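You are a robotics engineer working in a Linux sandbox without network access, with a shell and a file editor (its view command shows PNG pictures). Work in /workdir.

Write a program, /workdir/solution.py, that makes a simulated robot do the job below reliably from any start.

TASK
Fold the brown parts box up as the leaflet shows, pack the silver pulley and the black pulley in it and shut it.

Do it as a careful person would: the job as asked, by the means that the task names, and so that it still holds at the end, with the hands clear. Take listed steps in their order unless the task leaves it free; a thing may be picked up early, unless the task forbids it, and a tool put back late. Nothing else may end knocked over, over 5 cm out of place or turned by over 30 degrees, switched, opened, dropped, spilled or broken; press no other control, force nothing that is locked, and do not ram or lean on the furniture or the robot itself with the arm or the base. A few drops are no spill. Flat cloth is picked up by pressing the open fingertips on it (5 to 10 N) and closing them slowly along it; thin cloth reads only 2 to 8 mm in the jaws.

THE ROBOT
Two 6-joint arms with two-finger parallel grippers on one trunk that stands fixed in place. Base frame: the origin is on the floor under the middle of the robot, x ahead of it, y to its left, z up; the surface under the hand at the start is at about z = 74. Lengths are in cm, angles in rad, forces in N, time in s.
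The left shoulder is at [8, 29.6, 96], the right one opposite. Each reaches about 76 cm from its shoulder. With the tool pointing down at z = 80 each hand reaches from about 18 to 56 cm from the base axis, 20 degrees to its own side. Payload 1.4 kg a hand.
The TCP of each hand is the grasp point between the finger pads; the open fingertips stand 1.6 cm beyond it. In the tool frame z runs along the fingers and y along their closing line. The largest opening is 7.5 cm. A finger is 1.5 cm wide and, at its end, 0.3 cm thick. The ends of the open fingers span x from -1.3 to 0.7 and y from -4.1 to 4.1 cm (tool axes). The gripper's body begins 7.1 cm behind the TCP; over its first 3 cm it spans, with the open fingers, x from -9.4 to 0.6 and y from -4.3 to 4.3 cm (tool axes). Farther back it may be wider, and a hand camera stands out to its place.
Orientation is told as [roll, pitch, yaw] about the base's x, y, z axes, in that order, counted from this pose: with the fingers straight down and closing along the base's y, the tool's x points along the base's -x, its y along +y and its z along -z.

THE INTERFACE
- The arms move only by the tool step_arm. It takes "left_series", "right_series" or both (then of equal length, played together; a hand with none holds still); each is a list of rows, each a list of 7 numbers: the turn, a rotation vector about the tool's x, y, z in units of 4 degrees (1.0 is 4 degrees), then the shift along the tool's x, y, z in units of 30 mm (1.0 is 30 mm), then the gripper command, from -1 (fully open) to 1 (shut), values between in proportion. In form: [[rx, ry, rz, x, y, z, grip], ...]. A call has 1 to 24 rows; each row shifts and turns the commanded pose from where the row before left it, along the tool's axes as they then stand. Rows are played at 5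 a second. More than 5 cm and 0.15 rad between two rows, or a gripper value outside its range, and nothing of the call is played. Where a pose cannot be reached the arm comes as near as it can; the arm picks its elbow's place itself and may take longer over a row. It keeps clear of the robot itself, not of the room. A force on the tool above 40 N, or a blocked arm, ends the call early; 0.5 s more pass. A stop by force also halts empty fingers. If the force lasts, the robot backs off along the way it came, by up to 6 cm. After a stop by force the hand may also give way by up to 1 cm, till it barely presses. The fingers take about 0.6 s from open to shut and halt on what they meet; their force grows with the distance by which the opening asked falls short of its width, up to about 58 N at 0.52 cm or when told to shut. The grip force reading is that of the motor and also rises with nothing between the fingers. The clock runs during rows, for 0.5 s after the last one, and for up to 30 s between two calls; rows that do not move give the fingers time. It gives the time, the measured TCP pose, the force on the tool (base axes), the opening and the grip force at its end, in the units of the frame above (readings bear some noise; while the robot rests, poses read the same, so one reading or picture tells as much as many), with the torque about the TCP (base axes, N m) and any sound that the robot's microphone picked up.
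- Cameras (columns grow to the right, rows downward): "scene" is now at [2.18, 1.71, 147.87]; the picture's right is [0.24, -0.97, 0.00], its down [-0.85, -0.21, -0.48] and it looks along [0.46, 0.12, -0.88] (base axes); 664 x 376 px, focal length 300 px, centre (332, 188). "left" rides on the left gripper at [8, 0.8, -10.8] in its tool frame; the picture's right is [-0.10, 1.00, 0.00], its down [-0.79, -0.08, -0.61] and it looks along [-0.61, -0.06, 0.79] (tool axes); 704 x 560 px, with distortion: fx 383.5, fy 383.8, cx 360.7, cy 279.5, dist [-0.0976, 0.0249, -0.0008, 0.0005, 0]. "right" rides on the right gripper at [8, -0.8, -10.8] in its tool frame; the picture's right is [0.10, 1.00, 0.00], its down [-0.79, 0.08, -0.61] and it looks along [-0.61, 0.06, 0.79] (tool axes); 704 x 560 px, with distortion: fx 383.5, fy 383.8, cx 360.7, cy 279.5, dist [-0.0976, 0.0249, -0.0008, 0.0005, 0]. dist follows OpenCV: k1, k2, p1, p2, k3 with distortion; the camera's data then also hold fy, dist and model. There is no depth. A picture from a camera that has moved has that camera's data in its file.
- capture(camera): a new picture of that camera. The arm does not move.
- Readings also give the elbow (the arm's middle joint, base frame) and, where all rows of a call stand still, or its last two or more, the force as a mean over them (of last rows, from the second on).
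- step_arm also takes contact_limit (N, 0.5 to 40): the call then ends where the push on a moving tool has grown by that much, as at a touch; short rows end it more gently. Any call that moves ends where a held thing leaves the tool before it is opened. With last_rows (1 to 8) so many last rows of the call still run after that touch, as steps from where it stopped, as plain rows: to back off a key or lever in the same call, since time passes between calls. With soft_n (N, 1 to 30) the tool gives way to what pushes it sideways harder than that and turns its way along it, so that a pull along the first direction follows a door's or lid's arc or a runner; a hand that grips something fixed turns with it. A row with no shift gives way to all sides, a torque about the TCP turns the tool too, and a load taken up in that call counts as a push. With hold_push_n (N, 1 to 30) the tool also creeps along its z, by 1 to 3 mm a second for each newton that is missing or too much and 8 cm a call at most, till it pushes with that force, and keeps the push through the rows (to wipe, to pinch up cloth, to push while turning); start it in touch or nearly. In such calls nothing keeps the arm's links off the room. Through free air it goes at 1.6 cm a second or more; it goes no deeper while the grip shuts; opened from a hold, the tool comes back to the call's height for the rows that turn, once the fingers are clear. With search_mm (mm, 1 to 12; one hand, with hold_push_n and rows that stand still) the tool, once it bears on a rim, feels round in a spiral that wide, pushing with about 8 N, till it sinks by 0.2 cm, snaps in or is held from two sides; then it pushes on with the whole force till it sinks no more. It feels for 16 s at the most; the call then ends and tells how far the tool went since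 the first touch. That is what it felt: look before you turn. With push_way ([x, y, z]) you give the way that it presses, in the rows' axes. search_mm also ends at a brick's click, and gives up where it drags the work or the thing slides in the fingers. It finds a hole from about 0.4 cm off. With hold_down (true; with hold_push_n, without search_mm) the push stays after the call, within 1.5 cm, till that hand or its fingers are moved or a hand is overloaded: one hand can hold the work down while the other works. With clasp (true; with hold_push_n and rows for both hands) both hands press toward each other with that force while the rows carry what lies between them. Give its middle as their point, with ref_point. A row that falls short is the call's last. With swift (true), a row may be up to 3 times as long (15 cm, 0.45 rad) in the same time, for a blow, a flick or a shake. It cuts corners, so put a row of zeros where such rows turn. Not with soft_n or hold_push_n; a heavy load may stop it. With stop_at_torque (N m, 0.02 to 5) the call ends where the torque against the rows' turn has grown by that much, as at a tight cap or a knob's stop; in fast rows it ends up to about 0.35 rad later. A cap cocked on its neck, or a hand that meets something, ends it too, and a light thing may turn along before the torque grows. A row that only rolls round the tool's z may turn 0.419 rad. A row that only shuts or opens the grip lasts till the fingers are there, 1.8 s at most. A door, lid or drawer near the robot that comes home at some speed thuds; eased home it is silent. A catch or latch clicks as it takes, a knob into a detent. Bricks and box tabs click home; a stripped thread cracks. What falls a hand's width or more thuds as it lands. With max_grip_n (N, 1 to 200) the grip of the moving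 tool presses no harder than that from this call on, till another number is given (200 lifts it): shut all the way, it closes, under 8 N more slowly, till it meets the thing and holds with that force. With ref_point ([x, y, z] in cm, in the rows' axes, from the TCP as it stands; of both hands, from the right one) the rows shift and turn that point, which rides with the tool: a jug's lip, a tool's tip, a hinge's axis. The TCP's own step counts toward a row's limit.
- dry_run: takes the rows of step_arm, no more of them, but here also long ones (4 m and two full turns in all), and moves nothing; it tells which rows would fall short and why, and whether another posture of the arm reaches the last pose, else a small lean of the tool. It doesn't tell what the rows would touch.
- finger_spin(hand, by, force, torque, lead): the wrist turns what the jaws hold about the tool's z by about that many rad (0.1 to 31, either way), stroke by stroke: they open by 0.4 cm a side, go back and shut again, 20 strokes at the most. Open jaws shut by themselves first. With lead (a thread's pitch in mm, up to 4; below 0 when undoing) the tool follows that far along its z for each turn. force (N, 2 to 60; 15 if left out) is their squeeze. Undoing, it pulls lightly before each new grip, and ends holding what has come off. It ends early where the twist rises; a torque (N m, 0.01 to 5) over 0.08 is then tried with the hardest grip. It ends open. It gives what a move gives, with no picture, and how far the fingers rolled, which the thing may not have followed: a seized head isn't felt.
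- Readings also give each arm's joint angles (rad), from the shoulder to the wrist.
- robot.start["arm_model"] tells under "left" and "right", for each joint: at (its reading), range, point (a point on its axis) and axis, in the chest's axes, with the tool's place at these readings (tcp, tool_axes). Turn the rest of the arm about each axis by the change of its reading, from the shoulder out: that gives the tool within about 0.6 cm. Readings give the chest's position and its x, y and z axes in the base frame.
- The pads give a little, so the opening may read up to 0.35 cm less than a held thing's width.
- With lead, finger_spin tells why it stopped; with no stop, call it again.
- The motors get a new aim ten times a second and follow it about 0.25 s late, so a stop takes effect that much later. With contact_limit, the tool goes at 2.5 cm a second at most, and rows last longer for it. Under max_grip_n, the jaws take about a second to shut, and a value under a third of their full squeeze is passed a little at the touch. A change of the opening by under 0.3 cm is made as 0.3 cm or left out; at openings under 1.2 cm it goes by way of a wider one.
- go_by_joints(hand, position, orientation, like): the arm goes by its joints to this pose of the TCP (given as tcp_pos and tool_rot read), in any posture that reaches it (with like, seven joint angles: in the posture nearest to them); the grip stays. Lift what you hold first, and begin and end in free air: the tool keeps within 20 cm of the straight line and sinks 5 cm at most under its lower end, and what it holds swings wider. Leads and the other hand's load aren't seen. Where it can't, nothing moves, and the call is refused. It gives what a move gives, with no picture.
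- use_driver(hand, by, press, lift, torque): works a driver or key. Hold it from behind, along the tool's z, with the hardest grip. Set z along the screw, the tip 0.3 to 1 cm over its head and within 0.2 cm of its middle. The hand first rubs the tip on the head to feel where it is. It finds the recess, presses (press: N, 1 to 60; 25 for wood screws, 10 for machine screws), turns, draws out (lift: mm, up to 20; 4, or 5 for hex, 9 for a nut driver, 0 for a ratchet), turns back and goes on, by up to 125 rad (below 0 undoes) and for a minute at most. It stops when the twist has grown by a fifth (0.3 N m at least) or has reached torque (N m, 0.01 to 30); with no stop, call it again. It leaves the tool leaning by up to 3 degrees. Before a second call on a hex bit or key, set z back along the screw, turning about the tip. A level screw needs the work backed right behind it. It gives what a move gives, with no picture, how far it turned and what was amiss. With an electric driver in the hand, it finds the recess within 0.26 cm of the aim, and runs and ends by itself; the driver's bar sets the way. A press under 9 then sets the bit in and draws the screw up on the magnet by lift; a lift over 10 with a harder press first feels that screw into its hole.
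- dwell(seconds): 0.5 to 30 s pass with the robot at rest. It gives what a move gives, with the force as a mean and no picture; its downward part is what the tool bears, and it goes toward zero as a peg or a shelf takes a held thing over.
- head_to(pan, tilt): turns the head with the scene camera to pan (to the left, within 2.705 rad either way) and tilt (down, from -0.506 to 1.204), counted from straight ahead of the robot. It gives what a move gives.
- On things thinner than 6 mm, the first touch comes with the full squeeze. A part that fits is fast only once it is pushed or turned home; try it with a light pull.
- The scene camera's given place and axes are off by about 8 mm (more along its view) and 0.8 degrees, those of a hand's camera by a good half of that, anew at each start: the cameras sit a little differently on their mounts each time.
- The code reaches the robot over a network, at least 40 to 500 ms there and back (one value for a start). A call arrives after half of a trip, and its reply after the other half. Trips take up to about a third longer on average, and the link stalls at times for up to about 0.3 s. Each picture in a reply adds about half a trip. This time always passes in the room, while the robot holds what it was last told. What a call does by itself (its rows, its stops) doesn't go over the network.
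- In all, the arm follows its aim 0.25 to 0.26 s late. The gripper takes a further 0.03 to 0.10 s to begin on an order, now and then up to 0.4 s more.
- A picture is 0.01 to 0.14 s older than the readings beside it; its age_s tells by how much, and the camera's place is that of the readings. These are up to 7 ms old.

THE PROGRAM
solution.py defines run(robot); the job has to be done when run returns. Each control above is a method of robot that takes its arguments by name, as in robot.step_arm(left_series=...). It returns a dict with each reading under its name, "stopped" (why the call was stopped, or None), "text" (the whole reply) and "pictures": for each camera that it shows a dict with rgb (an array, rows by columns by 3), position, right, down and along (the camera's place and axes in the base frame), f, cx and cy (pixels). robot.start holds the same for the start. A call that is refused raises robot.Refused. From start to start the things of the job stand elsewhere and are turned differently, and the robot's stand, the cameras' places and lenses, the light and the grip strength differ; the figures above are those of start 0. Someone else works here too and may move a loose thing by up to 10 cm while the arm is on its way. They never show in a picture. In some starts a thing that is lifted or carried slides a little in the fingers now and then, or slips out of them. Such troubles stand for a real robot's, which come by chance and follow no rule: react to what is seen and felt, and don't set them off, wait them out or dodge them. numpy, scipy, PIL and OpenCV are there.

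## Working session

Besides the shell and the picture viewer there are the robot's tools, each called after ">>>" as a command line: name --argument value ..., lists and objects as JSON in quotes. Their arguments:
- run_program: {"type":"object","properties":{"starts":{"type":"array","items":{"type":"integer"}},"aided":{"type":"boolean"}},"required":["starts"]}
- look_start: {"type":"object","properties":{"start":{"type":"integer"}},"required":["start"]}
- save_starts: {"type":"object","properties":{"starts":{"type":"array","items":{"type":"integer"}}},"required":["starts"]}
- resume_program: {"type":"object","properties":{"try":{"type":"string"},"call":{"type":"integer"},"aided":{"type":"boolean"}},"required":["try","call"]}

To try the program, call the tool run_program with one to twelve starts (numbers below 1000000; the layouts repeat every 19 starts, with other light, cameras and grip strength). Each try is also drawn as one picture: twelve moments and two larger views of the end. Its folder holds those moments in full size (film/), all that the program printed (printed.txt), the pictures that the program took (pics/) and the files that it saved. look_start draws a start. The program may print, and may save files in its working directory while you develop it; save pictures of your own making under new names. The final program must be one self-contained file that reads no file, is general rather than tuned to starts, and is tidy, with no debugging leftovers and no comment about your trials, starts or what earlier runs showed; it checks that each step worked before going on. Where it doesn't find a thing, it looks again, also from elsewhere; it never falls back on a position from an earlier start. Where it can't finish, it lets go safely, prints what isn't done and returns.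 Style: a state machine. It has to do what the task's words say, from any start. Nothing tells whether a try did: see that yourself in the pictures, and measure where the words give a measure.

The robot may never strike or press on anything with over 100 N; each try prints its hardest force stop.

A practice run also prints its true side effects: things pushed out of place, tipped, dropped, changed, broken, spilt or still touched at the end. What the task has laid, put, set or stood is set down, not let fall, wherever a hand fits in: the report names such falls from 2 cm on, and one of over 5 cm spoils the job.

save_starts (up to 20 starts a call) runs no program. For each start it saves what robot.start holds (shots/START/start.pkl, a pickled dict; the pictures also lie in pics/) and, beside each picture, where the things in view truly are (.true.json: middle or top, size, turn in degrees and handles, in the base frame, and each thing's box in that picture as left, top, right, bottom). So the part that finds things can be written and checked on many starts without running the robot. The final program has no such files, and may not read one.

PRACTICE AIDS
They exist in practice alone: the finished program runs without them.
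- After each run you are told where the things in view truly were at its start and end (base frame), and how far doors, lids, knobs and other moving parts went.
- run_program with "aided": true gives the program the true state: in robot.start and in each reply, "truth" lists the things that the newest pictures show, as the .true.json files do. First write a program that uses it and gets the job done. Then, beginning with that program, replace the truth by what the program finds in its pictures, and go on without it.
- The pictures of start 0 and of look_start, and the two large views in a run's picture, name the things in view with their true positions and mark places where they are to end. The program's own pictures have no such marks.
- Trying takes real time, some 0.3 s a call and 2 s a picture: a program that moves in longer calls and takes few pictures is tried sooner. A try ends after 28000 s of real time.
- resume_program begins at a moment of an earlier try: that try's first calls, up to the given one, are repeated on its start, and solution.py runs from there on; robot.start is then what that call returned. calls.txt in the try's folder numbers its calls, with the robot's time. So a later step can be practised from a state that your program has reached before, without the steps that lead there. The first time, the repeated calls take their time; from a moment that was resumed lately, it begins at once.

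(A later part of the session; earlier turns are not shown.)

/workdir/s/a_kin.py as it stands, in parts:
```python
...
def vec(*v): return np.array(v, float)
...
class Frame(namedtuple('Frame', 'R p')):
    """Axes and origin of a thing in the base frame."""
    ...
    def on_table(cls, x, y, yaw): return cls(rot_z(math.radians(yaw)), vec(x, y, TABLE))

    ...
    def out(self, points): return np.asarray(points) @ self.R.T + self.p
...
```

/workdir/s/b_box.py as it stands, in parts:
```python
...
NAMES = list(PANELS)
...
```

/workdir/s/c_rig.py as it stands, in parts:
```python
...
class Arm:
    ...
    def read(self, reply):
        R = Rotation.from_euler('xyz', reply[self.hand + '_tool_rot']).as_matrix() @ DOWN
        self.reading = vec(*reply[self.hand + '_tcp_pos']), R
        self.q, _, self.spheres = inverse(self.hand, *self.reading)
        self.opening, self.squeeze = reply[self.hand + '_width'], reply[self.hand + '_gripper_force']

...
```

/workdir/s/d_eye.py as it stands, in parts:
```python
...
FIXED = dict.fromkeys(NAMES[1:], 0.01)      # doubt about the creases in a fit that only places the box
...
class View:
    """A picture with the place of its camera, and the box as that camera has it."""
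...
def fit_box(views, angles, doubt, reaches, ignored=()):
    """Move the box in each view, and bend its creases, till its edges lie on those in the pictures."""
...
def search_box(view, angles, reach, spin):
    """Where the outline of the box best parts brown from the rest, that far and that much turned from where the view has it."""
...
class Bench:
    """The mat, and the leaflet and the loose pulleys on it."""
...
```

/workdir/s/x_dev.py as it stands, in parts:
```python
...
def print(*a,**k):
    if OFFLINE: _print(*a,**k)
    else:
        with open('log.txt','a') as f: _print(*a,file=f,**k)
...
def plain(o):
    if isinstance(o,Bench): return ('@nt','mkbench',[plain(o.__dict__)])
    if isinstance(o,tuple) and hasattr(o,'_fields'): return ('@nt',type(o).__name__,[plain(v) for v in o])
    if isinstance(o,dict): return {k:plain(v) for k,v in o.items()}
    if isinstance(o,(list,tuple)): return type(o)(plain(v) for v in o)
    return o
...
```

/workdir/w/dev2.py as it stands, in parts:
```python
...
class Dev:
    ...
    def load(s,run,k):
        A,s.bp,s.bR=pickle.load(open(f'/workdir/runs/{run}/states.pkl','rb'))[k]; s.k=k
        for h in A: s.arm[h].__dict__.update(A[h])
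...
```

```bash
cd /workdir; cat runs/132*/log.txt | cut -c1-150 | tail -n +27 | sed 's/RS=7. RFE=-7//' 
```

```text
  247 l to [-9.1   2.    0.82] err [-0.15  0.39 -0.27] [ 1.2 -0.2 -0.6] w6.0/0.0 g7.8 F [-3. -1. 19.] LS=45  B(43.8,10.5,74.1,11.0,0)
  248 l to [-8.8   2.    0.98] err [-0.49  0.41 -0.25] [ 1.8  0.1 -0.8] w5.3/0.0 g8.5 F [-2. -2. 19.] LS=53  B(43.8,10.5,74.1,11.0,0)
  249 l to [-8.44  2.    1.09] err [-0.74  0.42 -0.25] [ 1.7  0.7 -0.9] w4.8/0.0 g8.3 F [-2. -0. 20.] LS=60  B(43.9,10.5,74.1,11.0,0)
  250 l to [-8.13  2.    1.17] err [-0.99  0.42 -0.19] [ 1.8  1.2 -0.9] w4.5/0.0 g7.7 F [-3. -1. 20.] LS=67  B(43.9,10.5,74.1,11.0,0)
  251 l to [-7.9   2.    1.25] err [-1.21  0.46 -0.23] [ 1.7  1.5 -0.8] w4.0/0.0 g6.9 F [-4.  0. 20.] LS=72  B(44.0,10.5,74.1,11.0,0)
  252 l to [-7.61  2.    1.26] err [-1.5   0.45 -0.2 ] [ 1.7  2.4 -0.7] w3.4/0.0 g6.4 F [-6.  1. 17.] LS=71  B(44.5,10.6,74.1,11.0,0)
  253 l to [-7.3   2.    1.22] err [-1.83  0.5  -0.03] [ 2.   3.3 -0.6] w2.9/0.0 g10.0 F [-6.  1. 16.] LS=71  B(44.8,10.7,74.1,11.0,0)
  254 l to [-7.02  2.    1.16] err [-2.    0.49  0.12] [ 2.1  3.8 -0.4] w2.9/0.0 g8.7 F [-8.  3. 15.] LS=76  B(44.9,10.7,74.1,11.0,0)
  255 l to [-6.95  2.    1.22] err [-1.95  0.52  0.18] [ 2.3  3.9 -0.5] w2.8/0.0 g6.9 F [-10.   2.  13.] LS=81  B(44.9,10.7,74.1,11.0,0)
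  256 l to [-6.94  2.    1.21] err [-1.95  0.52  0.21] [ 2.4  4.  -0.5] w2.8/0.0 g7.3 F [-5.  1. 12.] LS=81  B(44.9,10.7,74.1,11.0,0)
  257 l to [-6.94  2.    1.21] err [-1.94  0.52  0.21] [ 2.4  4.  -0.5] w2.8/0.0 g7.2 F [-5.  0. 12.] LS=81  B(44.9,10.7,74.1,11.0,0)
  258 l to [-6.94  2.    1.21] err [-1.93  0.51  0.21] [ 2.3  4.  -0.5] w2.8/0.0 g7.0 F [-5.  1. 12.] LS=81  B(44.9,10.7,74.1,11.0,0)
  259 l to [-6.94  2.    1.21] err [-1.93  0.51  0.21] [ 2.3  4.  -0.5] w2.8/0.0 g7.5 F [-6.  0. 12.] LS=81  B(44.9,10.7,74.1,11.0,0)
260 held left side 2.84 7.2 LS=81  B(45.0,10.7,74.1,11.0,0)
  see 263 left [-0.34 -1.16 -0.05] 294/0.44 327/0.72 LS=48
MARK 263 left side t=611 LS=47  B(45.6,10.8,74.2,11.0,0)
263 worth the left side 0.12 
263 pinch left side left [-9.15 -4.    0.3 ] -24.0 
  see 266 left [-0.41 -1.28 -0.05] 265/0.57 383/0.58
  267 l to [-9.2  -4.    0.76] err [-0.22  0.66 -0.49] [ 2.8 -1.4 -1. ] w6.7/6.7 g0.1 F [-3. -0. 20.] LS=47  B(45.5,10.8,74.1,11.0,0)
  268 l to [-8.71 -4.    0.73] err [ 0.71  0.64 -0.55] [ 2.1 -2.6 -0.7] w3.4/0.0 g7.4 F [ 0. -1. 19.] LS=89  B(45.5,10.8,74.1,11.0,0)
  269 l to [-10.12  -4.     0.77] err [ 2.1   0.54 -0.53] [ 2.  -6.3 -0.8] w3.4/0.0 g6.9 F [-0. -1. 17.] LS=89  B(45.5,10.8,74.1,11.0,0)
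  270 l to [-10.08  -4.     0.87] err [ 2.17  0.55 -0.5 ] [ 2.6 -6.4 -0.7] w3.2/0.0 g14.6 F [-2.  0. 19.] LS=96  B(45.5,10.8,74.1,11.0,0)
  271 l to [-9.94 -4.    0.95] err [ 2.13  0.53 -0.52] [ 2.8 -6.6 -1. ] w3.1/0.0 g11.1 F [-3.  1. 20.] LS=100  B(45.5,10.8,74.1,11.0,0)
  272 l to [-9.88 -4.    1.03] err [ 2.22  0.51 -0.48] [ 2.5 -6.7 -1.3] w3.1/0.0 g7.9 F [-3.  1. 21.] LS=104  B(45.5,10.8,74.1,11.0,0)
  273 l to [-9.8 -4.   1.1] err [ 2.35  0.46 -0.47] [ 1.9 -6.5 -1.3] w2.8/0.0 g10.5 F [-1.  1. 22.] LS=118  B(45.5,10.8,74.1,11.0,0)
  274 l to [-9.62 -4.    1.12] err [ 2.26  0.4  -0.48] [ 1.9 -6.7 -1.6] w2.5/0.0 g8.2 F [-2.  1. 22.] LS=129  B(45.5,10.8,74.1,11.0,0)
  275 l to [-9.42 -4.    1.11] err [ 0.92  0.45 -0.59] [ 1.8 -2.8 -0.8] w0.9/0.0 g5.5 F [-3.  0. 20.] LS=123  B(45.5,10.8,74.1,11.0,0)
  276 l to [-8.71 -4.    0.7 ] err [ 0.02  0.67 -0.37] [ 2.2 -0.8 -0.6] w0.3/0.0 g13.6 F [-3.  2. 20.] LS=124  B(45.6,10.9,74.1,11.0,0)
  277 l to [-8.44 -4.    0.51] err [-0.22  0.69 -0.21] [ 2.  -0.2 -1. ] w0.3/0.0 g14.4 F [-5.  2. 18.] LS=128  B(45.6,10.9,74.1,11.0,0)
  278 l to [-8.44 -4.    0.51] err [-0.22  0.69 -0.21] [ 2.  -0.2 -1. ] w0.3/0.0 g14.0 F [-3.  1. 20.] LS=128  B(45.6,10.9,74.1,11.0,0)
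  279 l to [-8.44 -4.    0.51] err [-0.22  0.69 -0.21] [ 2.  -0.2 -1. ] w0.3/0.0 g13.8 F [-4.  2. 19.] LS=128  B(45.6,10.9,74.1,11.0,0)
  280 l to [-8.44 -4.    0.51] err [-0.22  0.69 -0.21] [ 2.  -0.2 -1. ] w0.3/0.0 g14.4 F [-2.  2. 20.] LS=128  B(45.6,10.9,74.1,11.0,0)
  281 l to [-8.44 -4.    0.51] err [-0.21  0.69 -0.21] [ 2.  -0.2 -1. ] w0.3/0.0 g13.8 F [-3.  2. 18.] LS=128  B(45.6,10.9,74.1,11.0,0)
282 held left side 0.26 14.0 LS=128  B(45.6,10.9,74.1,11.0,0)
  see 285 left [-0.53 -1.28  0.03] 193/0.64 198/0.86 LS=73
MARK 285 left side t=670 LS=74 RFE=-7 B(45.6,10.8,74.2,11.0,0)
MARK 285 sides t=670 LS=74 RFE=-7 B(45.6,10.8,74.2,11.0,0)
```

```bash
cd /workdir; cat > w/e.py <<'E'
exec(open('/workdir/w/off.py').read())
B={}
for n in range(19):
    st=pickle.load(open(f'/workdir/shots/{n}/start.pkl','rb')); p=st['pictures']['scene']
    cam=Frame(Rotation.from_matrix(np.array([p['right'],p['down'],p['along']]).T).as_matrix(),vec(*p['position']))
    A=dict.fromkeys(NAMES[1:],0.); v=View(p,cam,Frame.on_table(42,15,0)); v.box=search_box(v,A,22,60); fit_box([v],A,FIXED,(24,12,6,3))
    b=Bench(v); B[n]=b; L=b.leaflet
    ends=[L.out(vec(0,s*21,0))[:2] for s in (-1,1)]
    print(n,'foot',ends[0].round(0),ends[1].round(0),'mat x',b.outline[:,0].min().round(0),'y',b.outline[:,1].min().round(0),b.outline[:,1].max().round(0))
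pickle.dump(plain(B),open('/workdir/w/benches.pkl','wb'))
E
python3 w/e.py
```

```text
0 foot [64. -2.] [51. 38.] mat x 18.0 y -34.0 53.0
1 foot [53. -1.] [52. 41.] mat x 20.0 y -38.0 68.0
2 foot [92. 29.] [91. 71.] mat x 17.0 y -49.0 35.0
3 foot [71. -4.] [67. 37.] mat x 24.0 y -32.0 78.0
4 foot [ 64. -17.] [77. 22.] mat x 23.0 y -49.0 38.0
5 foot [ 64. -17.] [67. 25.] mat x 24.0 y -45.0 72.0
6 foot [ 61. -10.] [61. 32.] mat x 19.0 y -14.0 69.0
7 foot [69.  3.] [83. 42.] mat x 28.0 y -35.0 46.0
8 foot [69. 28.] [42. 60.] mat x 19.0 y -49.0 63.0
9 foot [62. -4.] [59. 37.] mat x 18.0 y -37.0 75.0
10 foot [ 64. -10.] [49. 29.] mat x 19.0 y -11.0 66.0
11 foot [ 77. -22.] [76. 19.] mat x 29.0 y -47.0 73.0
12 foot [ 71. -13.] [58. 27.] mat x 21.0 y -43.0 41.0
13 foot [73. 33.] [48. 66.] mat x 21.0 y -43.0 41.0
14 foot [69. -1.] [66. 40.] mat x 17.0 y -38.0 44.0
15 foot [69. -8.] [62. 34.] mat x 19.0 y -33.0 50.0
16 foot [ 51. -15.] [51. 27.] mat x 18.0 y -44.0 66.0
17 foot [77. -5.] [72. 36.] mat x 25.0 y -35.0 75.0
18 foot [ 80. -21.] [68. 20.] mat x 29.0 y -54.0 67.0
```

```bash
cd /workdir && wc -l s/*.py && cat s/h_fold.py
```

```text
   141 s/a_kin.py
    89 s/b_box.py
   242 s/c_rig.py
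   279 s/d_eye.py
   133 s/e_ways.py
   206 s/f_base.py
   178 s/g_ready.py
   257 s/h_fold.py
   110 s/j_lid.py
   102 s/k_states.py
     3 s/t.py
    95 s/x_dev.py
  1835 total
    # ---- folding

    def pinch_at(self, name):
        fold = FOLDS[name]
        pinches = [Pinch(fold, hand, along, flip, pitch) for hand in SIGN for along in np.linspace(-fold.slack, fold.slack, 5)
                   for flip in (0, 1) for pitch in (-24, -12, 0, 12, 22)]
        avoid = Shape(self.angles).rims(without=[name] + ['front wall'] * (name == 'inner wall'))
        pinch = pinches[self.pick([(p.hand, p.keys(), 0.25 * abs(p.R[2, 0])) for p in pinches], 'the ' + name, avoid)]
        self.note('pinch', name, pinch.hand, pinch.point, math.degrees(math.asin(pinch.R[2, 0])))
        self.rig.park(OTHER[pinch.hand])
        return pinch

    def hover(self, hand, way):
        planned = self.box
        self.approach(hand, way)
        self.sense(hand)
        if apart(self.box, planned) > 2.5:
            raise Setback('the box has moved')

    def reach_out(self, name):
        """How far beyond its crease a panel reaches, with what it carries."""
        shape, fold = Shape(self.angles), FOLDS[name]
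        carried = CARRIES[NAMES.index(name)][RIM_PANEL] & ~np.isin(RIM_PANEL, [NAMES.index(ear) for ear in EARS]) & (np.abs(RIM[:, 1] + 16.7) > 0.15)
        return float(((shape.points()[carried, :2] - fold.point) @ fold.outward).max())

    def land(self, pinch, name, roll, wide, press):
        """Come down astride the panel and stand the inner finger on the card."""
        aside = pinch.out * np.clip(pinch.inset + self.reach_out(name) + 0.8 - wide, 0, 1.5)
        above = [pinch.way(-2.3, wide, lift=lift) for lift in (7, 1)]
        self.hover(pinch.hand, above[0]._replace(tip=above[0].tip + aside))
        self.move(pinch.hand, [above[1]._replace(tip=above[1].tip + aside), pinch.way(-2.3, wide, lift=0.8, rows=2), pinch.way(-2.3, wide, 0, 2),
                               pinch.way(roll, wide, press, 4)], max_grip_n=200)

    def leave_pinch(self, pinch, name, roll, width, press, most):
        wide = min(OPEN, max(6.3, width + 1))
        self.move(pinch.hand, [pinch.way(roll, width + 0.3, press, jaws=min(OPEN, width + 1)), pinch.way(roll, wide, press * 0.8, 2),
                               pinch.way(roll / 2, wide, press / 2, 4), pinch.way(0, wide, 0, 4), pinch.way(0, wide, lift=7)],
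                  max_grip_n=200)
        self.sense(pinch.hand, [(name, -1, most)] + [('wall top', 0, most / 2)] * (name == 'inner wall'))

    def bite(self, name):
        """Take a flat panel by its cut edge and roll the hand, far enough for the panel to stay off the mat."""
        pinch, now, press = self.pinch_at(name), max(self.angle(name), 0), 26
        pinch.inset = 1.0
        hand, span = pinch.hand, pinch.inset + pinch.edge(now)[0]
        dip, clear = -20 / span, pinch.inset + self.reach_out(name) + 0.8 - span

        def sliding(aside, lift, push=NONE, rows=1):
            way = pinch.way(1.7 * dip, span, lift=lift)
            return Way(way.tip + pinch.out * aside, way.R, span, push, rows)
        self.hover(hand, pinch.way(0, span, lift=7))
        self.steer(hand, [sliding(clear, 5), sliding(clear, 1.2), sliding(clear, 1.2, rows=2)], max_grip_n=200)
        self.move(hand, [sliding(clear, 0, -Z * 3, 4), sliding(-0.5, 0, -Z * 3 - pinch.out * 3, 5)])
        self.move(hand, [pinch.way(dip, span, press / 3, 3), pinch.way(dip, span, press, 2)])
        self.move(hand, [pinch.way(dip, span, press, jaws=0), pinch.way(dip, span, press, 4, jaws=0)], max_grip_n=24)
        span = self.arms[hand].opening
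        self.move(hand, [pinch.way(roll, span, press, jaws=0) for roll in range(0, 33, 4)])
        if self.arms[hand].opening > pinch.fold.length - 1:
            self.rig.wait(5)
        self.note('held', name, self.arms[hand].opening)
        self.leave_pinch(pinch, name, 32, span, press, 50)

    def lift(self, name, over=False):
        """Bend a panel that is off the mat: roll the hand with the edge held on the outer finger, then close it to bend it over."""
        pinch, now, press = self.pinch_at(name), self.angle(name), 22
        hand, arm, (out, height) = pinch.hand, self.arms[pinch.hand], pinch.edge(now)
        pinch.inset = np.clip(OPEN - 0.5 - self.reach_out(name), 0.9, 3.3)
        width, roll = pinch.inset + out - 0.3, min(3, 3 * height - 1.5)
        self.land(pinch, name, roll, min(OPEN, pinch.inset + self.reach_out(name) + 0.8), press)
        self.move(hand, [pinch.way(roll, width, press, 2, jaws=width - 1), pinch.way(roll, width, press, 3, jaws=0)], max_grip_n=11)
        pinch.inset = arm.opening - out - 0.1
        for roll in [*range(7, ROLL + 4, 4)] + [ROLL + 3] * 4 * over:
            self.move(hand, [pinch.way(roll, arm.opening - 0.3, press, 3, jaws=0)])
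        self.rig.wait(15)
        self.note('held', name, arm.opening, arm.squeeze)
        self.leave_pinch(pinch, name, roll, arm.opening, press, 100 if over else 75)

    def crease(self, name, goal, most=None):
        """Work on a panel till it stays at the goal angle, bending it no farther than `most`."""
        for _ in range(8):
            now = self.angle(name)
            if now >= goal:
                return
            if now < 9:
                self.bite(name)
            elif name in ('front wall', 'inner wall'):
                self.lift(name)
            elif 'side' in name:
                self.lift(name, True)
            else:
                self.set_crease(name, most)
            self.mark(name)
        raise Setback(f'the {name} does not stay up')

    def push_over(self, name, angle, spots, press):
        """Hold the box down with one hand and push a panel over to that angle with the other. Both stay there."""
        fold, now = FOLDS[name], min(self.angles[name], 85)
        thumbs = [Thumb(fold, hand, R, along) for R, _ in upright_tools((0, 12, 22)) for along in (-1.5, 0, 1.5) for hand in SIGN]
        thumbs = [t for t in thumbs if t.overhang < 0.3]
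        options = [(t.hand, [t.way(now, lift=6, aside=1.2), t.way(now, aside=1.2), t.way(angle), t.way(angle, lift=-3)],
                    0.1 * max(t.overhang, -0.1) + 0.1 * abs(t.R[2, 2] + 1)) for t in thumbs]
        i, (holder, hold) = self.pick_with_holder(options, spots, 'the ' + name, Shape(self.angles).rims(without=[name]))
        thumb, hand = thumbs[i], thumbs[i].hand
        self.note('thumb', hand, thumb.point, thumb.overhang, thumb.R[:, 0], thumb.R[:, 2], hold.tip)
        self.rig.park(hand)
        self.hold_down(holder, hold, press)
        self.hover(hand, thumb.way(now, lift=6, aside=1.2))
        self.touch_off(hand, thumb.way(now, aside=1.2))
        self.move(hand, [thumb.way(now, rows=4, aside=0.8)])
        arm, arc = self.arms[hand], np.arange(now, 181)

        def push(at):
            inward = np.interp(at, (20, 45, 80, 130, 170), (6, 6, 3.5, 3, 0)) * (now < 45 or min(1, (at - now) / 25))
            return -thumb.out * inward + Z * np.interp(at, (10, 30, 60, 80, 125, 155), (3, 4, 3, 0, 0, -4)) * min(1, (at - now) / 15)
        self.move(hand, [thumb.way(now, push(now), 4), thumb.way(now, push(now), 2)])
        thumb.point = thumb.point + thumb.out * np.clip((arm.actual()[0] - arm.goal[0]) @ self.box.R @ thumb.out, -1, 0.5) * (now < 45)
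        self.rig.move({holder: [Way(*self.arms[holder].goal, push=self.box.R @ thumb.out * 3 - Z * press, rows=2)]})
        track, arm.trim = np.array([thumb.way(at).tip for at in arc]), NONE
        for _ in range(30):
            at = arc[np.argmin(np.linalg.norm((track - self.box.into(arm.actual()[0])) * (Z + np.abs(thumb.out)), axis=1))]
            if at > angle - 8:
                break
            ahead = min(at + 16, angle)
            self.steer(hand, [thumb.way(ahead, push(ahead), 2)], axes=0.8 * (Z + np.abs(thumb.out)), most=4)
        return thumb, holder

    def set_crease(self, name, angle):
        """Bend a panel of the lid far over and hold it there, so that it stays upright."""
        thumb, holder = self.push_over(name, angle, [(x, y) for x in (-4.5, -2, 2, 4.5) for y in (18.5, 20.5, 22.5)] if 'wing' in name else [(0, 0), (0, 3), (0, 15)], 15)
        if angle > 150:
            self.move(thumb.hand, [thumb.way(angle, -Z * 7, 3)])
        self.rig.wait(15)
        self.note('held', name)
        self.arms[thumb.hand].trim = NONE
        self.move(thumb.hand, [thumb.way(a) for a in np.linspace(angle, 0.42 * angle, 10)] + [thumb.way(0.42 * angle, lift=6)])
        self.let_go(holder)
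        self.sense(thumb.hand, [(name, 0, 115)])

    def bear_on(self, name, force):
        """Push a side wall over till its ears meet the floor and bear on it there. After that it stays wherever it is
        put near upright, and it is left leaning out a little, so that its ears clear the floor."""
        thumb, holder = self.push_over(name, 130, [(x, y) for x in (-3, 0, 3) for y in (-4, 0, 4)], 18)
        hand, out, way = thumb.hand, thumb.out, thumb.way
        self.move(hand, [way(a, -(Z + out * slant) * f, 4) for a, f, slant in ((133, 8, 0.6), (138, 14, 0.5), (144, force * 0.85, 0.4), (150, force, 0.3))])
        self.rig.wait(15)
        self.note('held')
        self.move(hand, [way(145, -Z * 4 - out * 3, 5)] + [way(a) for a in np.linspace(135, 70, 8)] + [way(70, lift=3)])
        behind = -CARD - thumb.lead[0] - (finger_corners(thumb.R, thumb.SHORT) @ out).max()
        self.move(hand, [way(125, lift=3.5, aside=behind), way(125, rows=4, aside=behind)])
        for stage in np.array_split(np.linspace(110, 66, 9), 3):
            self.steer(hand, [way(a, out, aside=behind) for a in stage])
        self.note('held')
        self.move(hand, [way(125, rows=4, aside=behind), way(125, lift=6, aside=behind)])
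        self.let_go(holder)
        self.angles.update({ear: -30 for ear in EARS if ear.startswith(name[:4])})
        self.sense(hand, [(name, 60, 100)] + [(ear, -60, 10) for ear in EARS if ear.startswith(name[:4])])

    def set_side(self, name, angle):
        """Take a side wall by its faces and set it upright."""
        fold, now = FOLDS[name], 90

        def way(pinch, at, width, back=0.0, rows=1):
            Q = about(pinch.axis, at - 90)
            return Way(pinch.point + Q @ Z * (1.1 + back), Q @ pinch.R, width, NONE, rows)
        pinches = [Pinch(fold, hand, along, flip, pitch) for hand in SIGN for along in (-2, 0, 2) for flip in (0, 1) for pitch in (-20, -10, 0, 10, 20)]
        pinch = pinches[self.pick([(p.hand, [way(p, now, 4, 7), way(p, now, 4), way(p, angle, 4), way(p, angle, 4, 7)], 0.25 * abs(p.R[2, 0]))
                                   for p in pinches], 'the ' + name)]
        hand = pinch.hand
        self.rig.park(OTHER[hand])
        self.hover(hand, way(pinch, now, 4, 7))
        self.steer(hand, [way(pinch, now, 4, rows=4)], tries=2)
        self.move(hand, [way(pinch, now, 0, rows=6), way(pinch, angle, 0, rows=6), way(pinch, angle, 0, rows=4)], max_grip_n=10)
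        self.note('held', name)
        self.move(hand, [way(pinch, angle, 4, rows=5), way(pinch, angle, 4, 7)], max_grip_n=200)
        self.angles[name] = angle
        self.sense(hand, [(name, 65, 100)])

    def fold_ear(self, name, goal, seconds=10):
        """Sweep an ear round with the shut fingertips, and hold it there."""
        side = min(self.angles[name.split()[0] + ' side'], 90)
        start = -65 if self.angles[name] < 20 else self.angles[name] - 35
        sweeps = [Sweep(name, side, hand, R, follow) for hand in SIGN for R, _ in upright_tools((0, 14, 25)) for follow in (0, 0.3, 0.6)]
        options = [(s.hand, [s.way(start, lift=6)] + [s.way(a) for a in (start, 20, 80, goal)], s.penalty()) for s in sweeps]
        spots = [(x, y) for x in (-4, 4) for y in (-12, -4, 4, 14, 22)]
        i, (holder, hold) = self.pick_with_holder(options, spots, 'the ' + name)
        hand, way = sweeps[i].hand, sweeps[i].way
        self.note('ear', hand, holder, hold.tip, sweeps[i].R[:, 2], sweeps[i].R[:, 0], [round(float(sweeps[i].touch(a, 1.5)[3]), 1) for a in (10, 40, 85, 130)], sweeps[i].follow, options[i][2])
        self.rig.park(hand)
        self.hold_down(holder, hold, 12)
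        self.hover(hand, way(start, lift=6))
        self.steer(hand, [way(start, rows=5)], max_grip_n=200)
        for stage in np.array_split(np.linspace(start, goal, 30), 5):
            self.steer(hand, [way(a, 0.7) for a in stage], axes=(0.5, 0.5, 0.5))
        self.move(hand, [way(goal, 0.7, rows=2)])
        self.rig.wait(seconds)
        self.note('held', name)
        self.move(hand, [way(a, height=1.2) for a in np.linspace(goal, 45, 10)] + [way(45, lift=6)])
        self.let_go(holder)
        self.sense(hand, [(name, -50, 115)])

    def crease_top(self):
        """Push the inner wall upright, take it by its root and roll the hand, so that the narrow wall top stands up too."""
        name, press = 'inner wall', 32
        pinch = self.pinch_at(name)
        hand, arm, pinch.inset = pinch.hand, self.arms[pinch.hand], 2.2
        span, wide = pinch.inset + CARD / 2, min(OPEN, pinch.inset + self.reach_out(name) + 0.8)
        self.land(pinch, name, -20 / wide, wide, press / 2)
        self.move(hand, [pinch.way(-17 / w, w, press / 2, 2) for w in np.linspace(wide - 0.5, span, 6)] + [pinch.way(-20 / span, span, press, 3)])
        self.move(hand, [pinch.way(-20 / span, span, press, jaws=0), pinch.way(-20 / span, span, press, 4, jaws=0)], max_grip_n=28)
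        for roll in (-4, 0, 4, 8, 12, 16, 24, 32, 40):
            span, pinch.inset = arm.opening, arm.opening + 0.3
            self.move(hand, [pinch.way(roll, span, press, 2, jaws=0)] * 2)
        self.rig.wait(10)
        self.note('held', name, arm.opening)
        self.move(hand, [pinch.way(roll, span, press * roll / 60, 2, jaws=0) for roll in (30, 20, 12)])
        tip = pinch.way(12, span).tip
        self.move(hand, [Way(tip + Z * dz, about(pinch.axis, 12) @ pinch.R, width, rows=3) for dz, width in ((0.2, 1.5), (1, 3), (2, 5), (8, 5))], max_grip_n=200)
        self.sense(hand, [('inner wall', 0, 70), ('wall top', 0, 90)])

    def lock(self):
        """Stand the front wall up and roll the hem down over the ears with one hand. The other holds the box down
        meanwhile, and then presses on the wall top till the tabs click into their slots."""
        wall, hem, clicks = self.angles['front wall'], self.angle('inner wall'), self.rig.clicks
        clamps = [Clamp(hand, yaw, pitch, x) for hand in SIGN for yaw in (0, 180) for pitch in (-30, -20, -10, 12, 24) for x in (-6, -4, 4, 6)]
        options = [(c.hand, [c.way(wall - 15, 50, OPEN, back=6), c.way(90, 50, 5), c.way(90, 0, 1), c.way(90, 0, 1, back=-3)], 0.0) for c in clamps]
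        presses = [(hand, [Way(vec(x * share, y, z + tip_drop(R, 0)), R, 0.0) for share, y, z in ((0.6, 1, 7.3), (0.6, 1, CARD), (1, -7.5, 6.5), (1, -7.5, 2.5))], 0.001 * lean)
                   for hand in SIGN for R, lean in upright_tools((0, 14, 28)) for x in (-7, -5, 5, 7)]
        i, j = self.choose(lambda: self.best_pair(options, presses), 'the front wall', 0.1)
        clamp, hand, (presser, (_, hold, over, _), _) = clamps[i], clamps[i].hand, presses[j]
        self.note('clamp', hand, clamp.x, clamp.R[:, 0], hold.tip, hold.R[:, 0], hold.R[:, 2])
        self.rig.park(hand)
        self.hold_down(presser, hold, 20)
        self.hover(hand, clamp.way(wall - 15, 50, OPEN, back=6))
        self.steer(hand, [clamp.way(wall - 15, 50, OPEN, rows=6)], max_grip_n=200)
        for stage in np.array_split(np.linspace(wall, 92, 12), 4):
            self.steer(hand, [clamp.way(a, 50, OPEN, heading(a + 90) * 6 * (a - wall) / (92 - wall)) for a in stage])
        self.steer(hand, [clamp.on_hem(hem - 30, Y * 6, 8)])
        self.mark('upright')
        for stage in np.array_split(np.linspace(hem, 176, 15), 5):
            self.steer(hand, [clamp.on_hem(a, Y * 5 - Z * np.interp(a, (hem, hem + 30, 180), (0, 4, 2))) for a in stage], axes=(1, 0.3, 0.6), max_grip_n=15)
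        shut = clamp.on_hem(180, Y * 2 - Z * 5, 6)._replace(width=0)
        self.steer(hand, [shut], axes=(1, 1, 0))
        self.mark('clamped')
        self.let_go(presser)
        self.steer(presser, [over, over._replace(tip=over.tip - Z * 1.3, rows=3)], tries=2, max_grip_n=200)
        top = over._replace(tip=over.tip - Z * 2.5)
        for force in (8, 18, 25, 29):
            self.move(presser, [top._replace(push=-unit(Z - top.R[:, 2] * [0.4, 0.4, 0]) * force, rows=5)])
        self.rig.wait(4)
        self.mark('pressed')
        self.move(presser, [top._replace(rows=5), over, over._replace(tip=hold.tip + Z * 7)])
        self.move(hand, [shut._replace(push=NONE, width=3)], max_grip_n=200)
        self.move(hand, [clamp.way(90, 0, 4, back=7)])
        self.angles.update(dict.fromkeys(('front wall', 'wall top', 'inner wall', 'left front ear', 'right front ear'), 90))
        self.rig.park(presser)
        self.sense(hand, [] if self.rig.clicks >= clicks + 2 else [('front wall', 10, 100), ('inner wall', 20, 100), ('wall top', 20, 100)])
```

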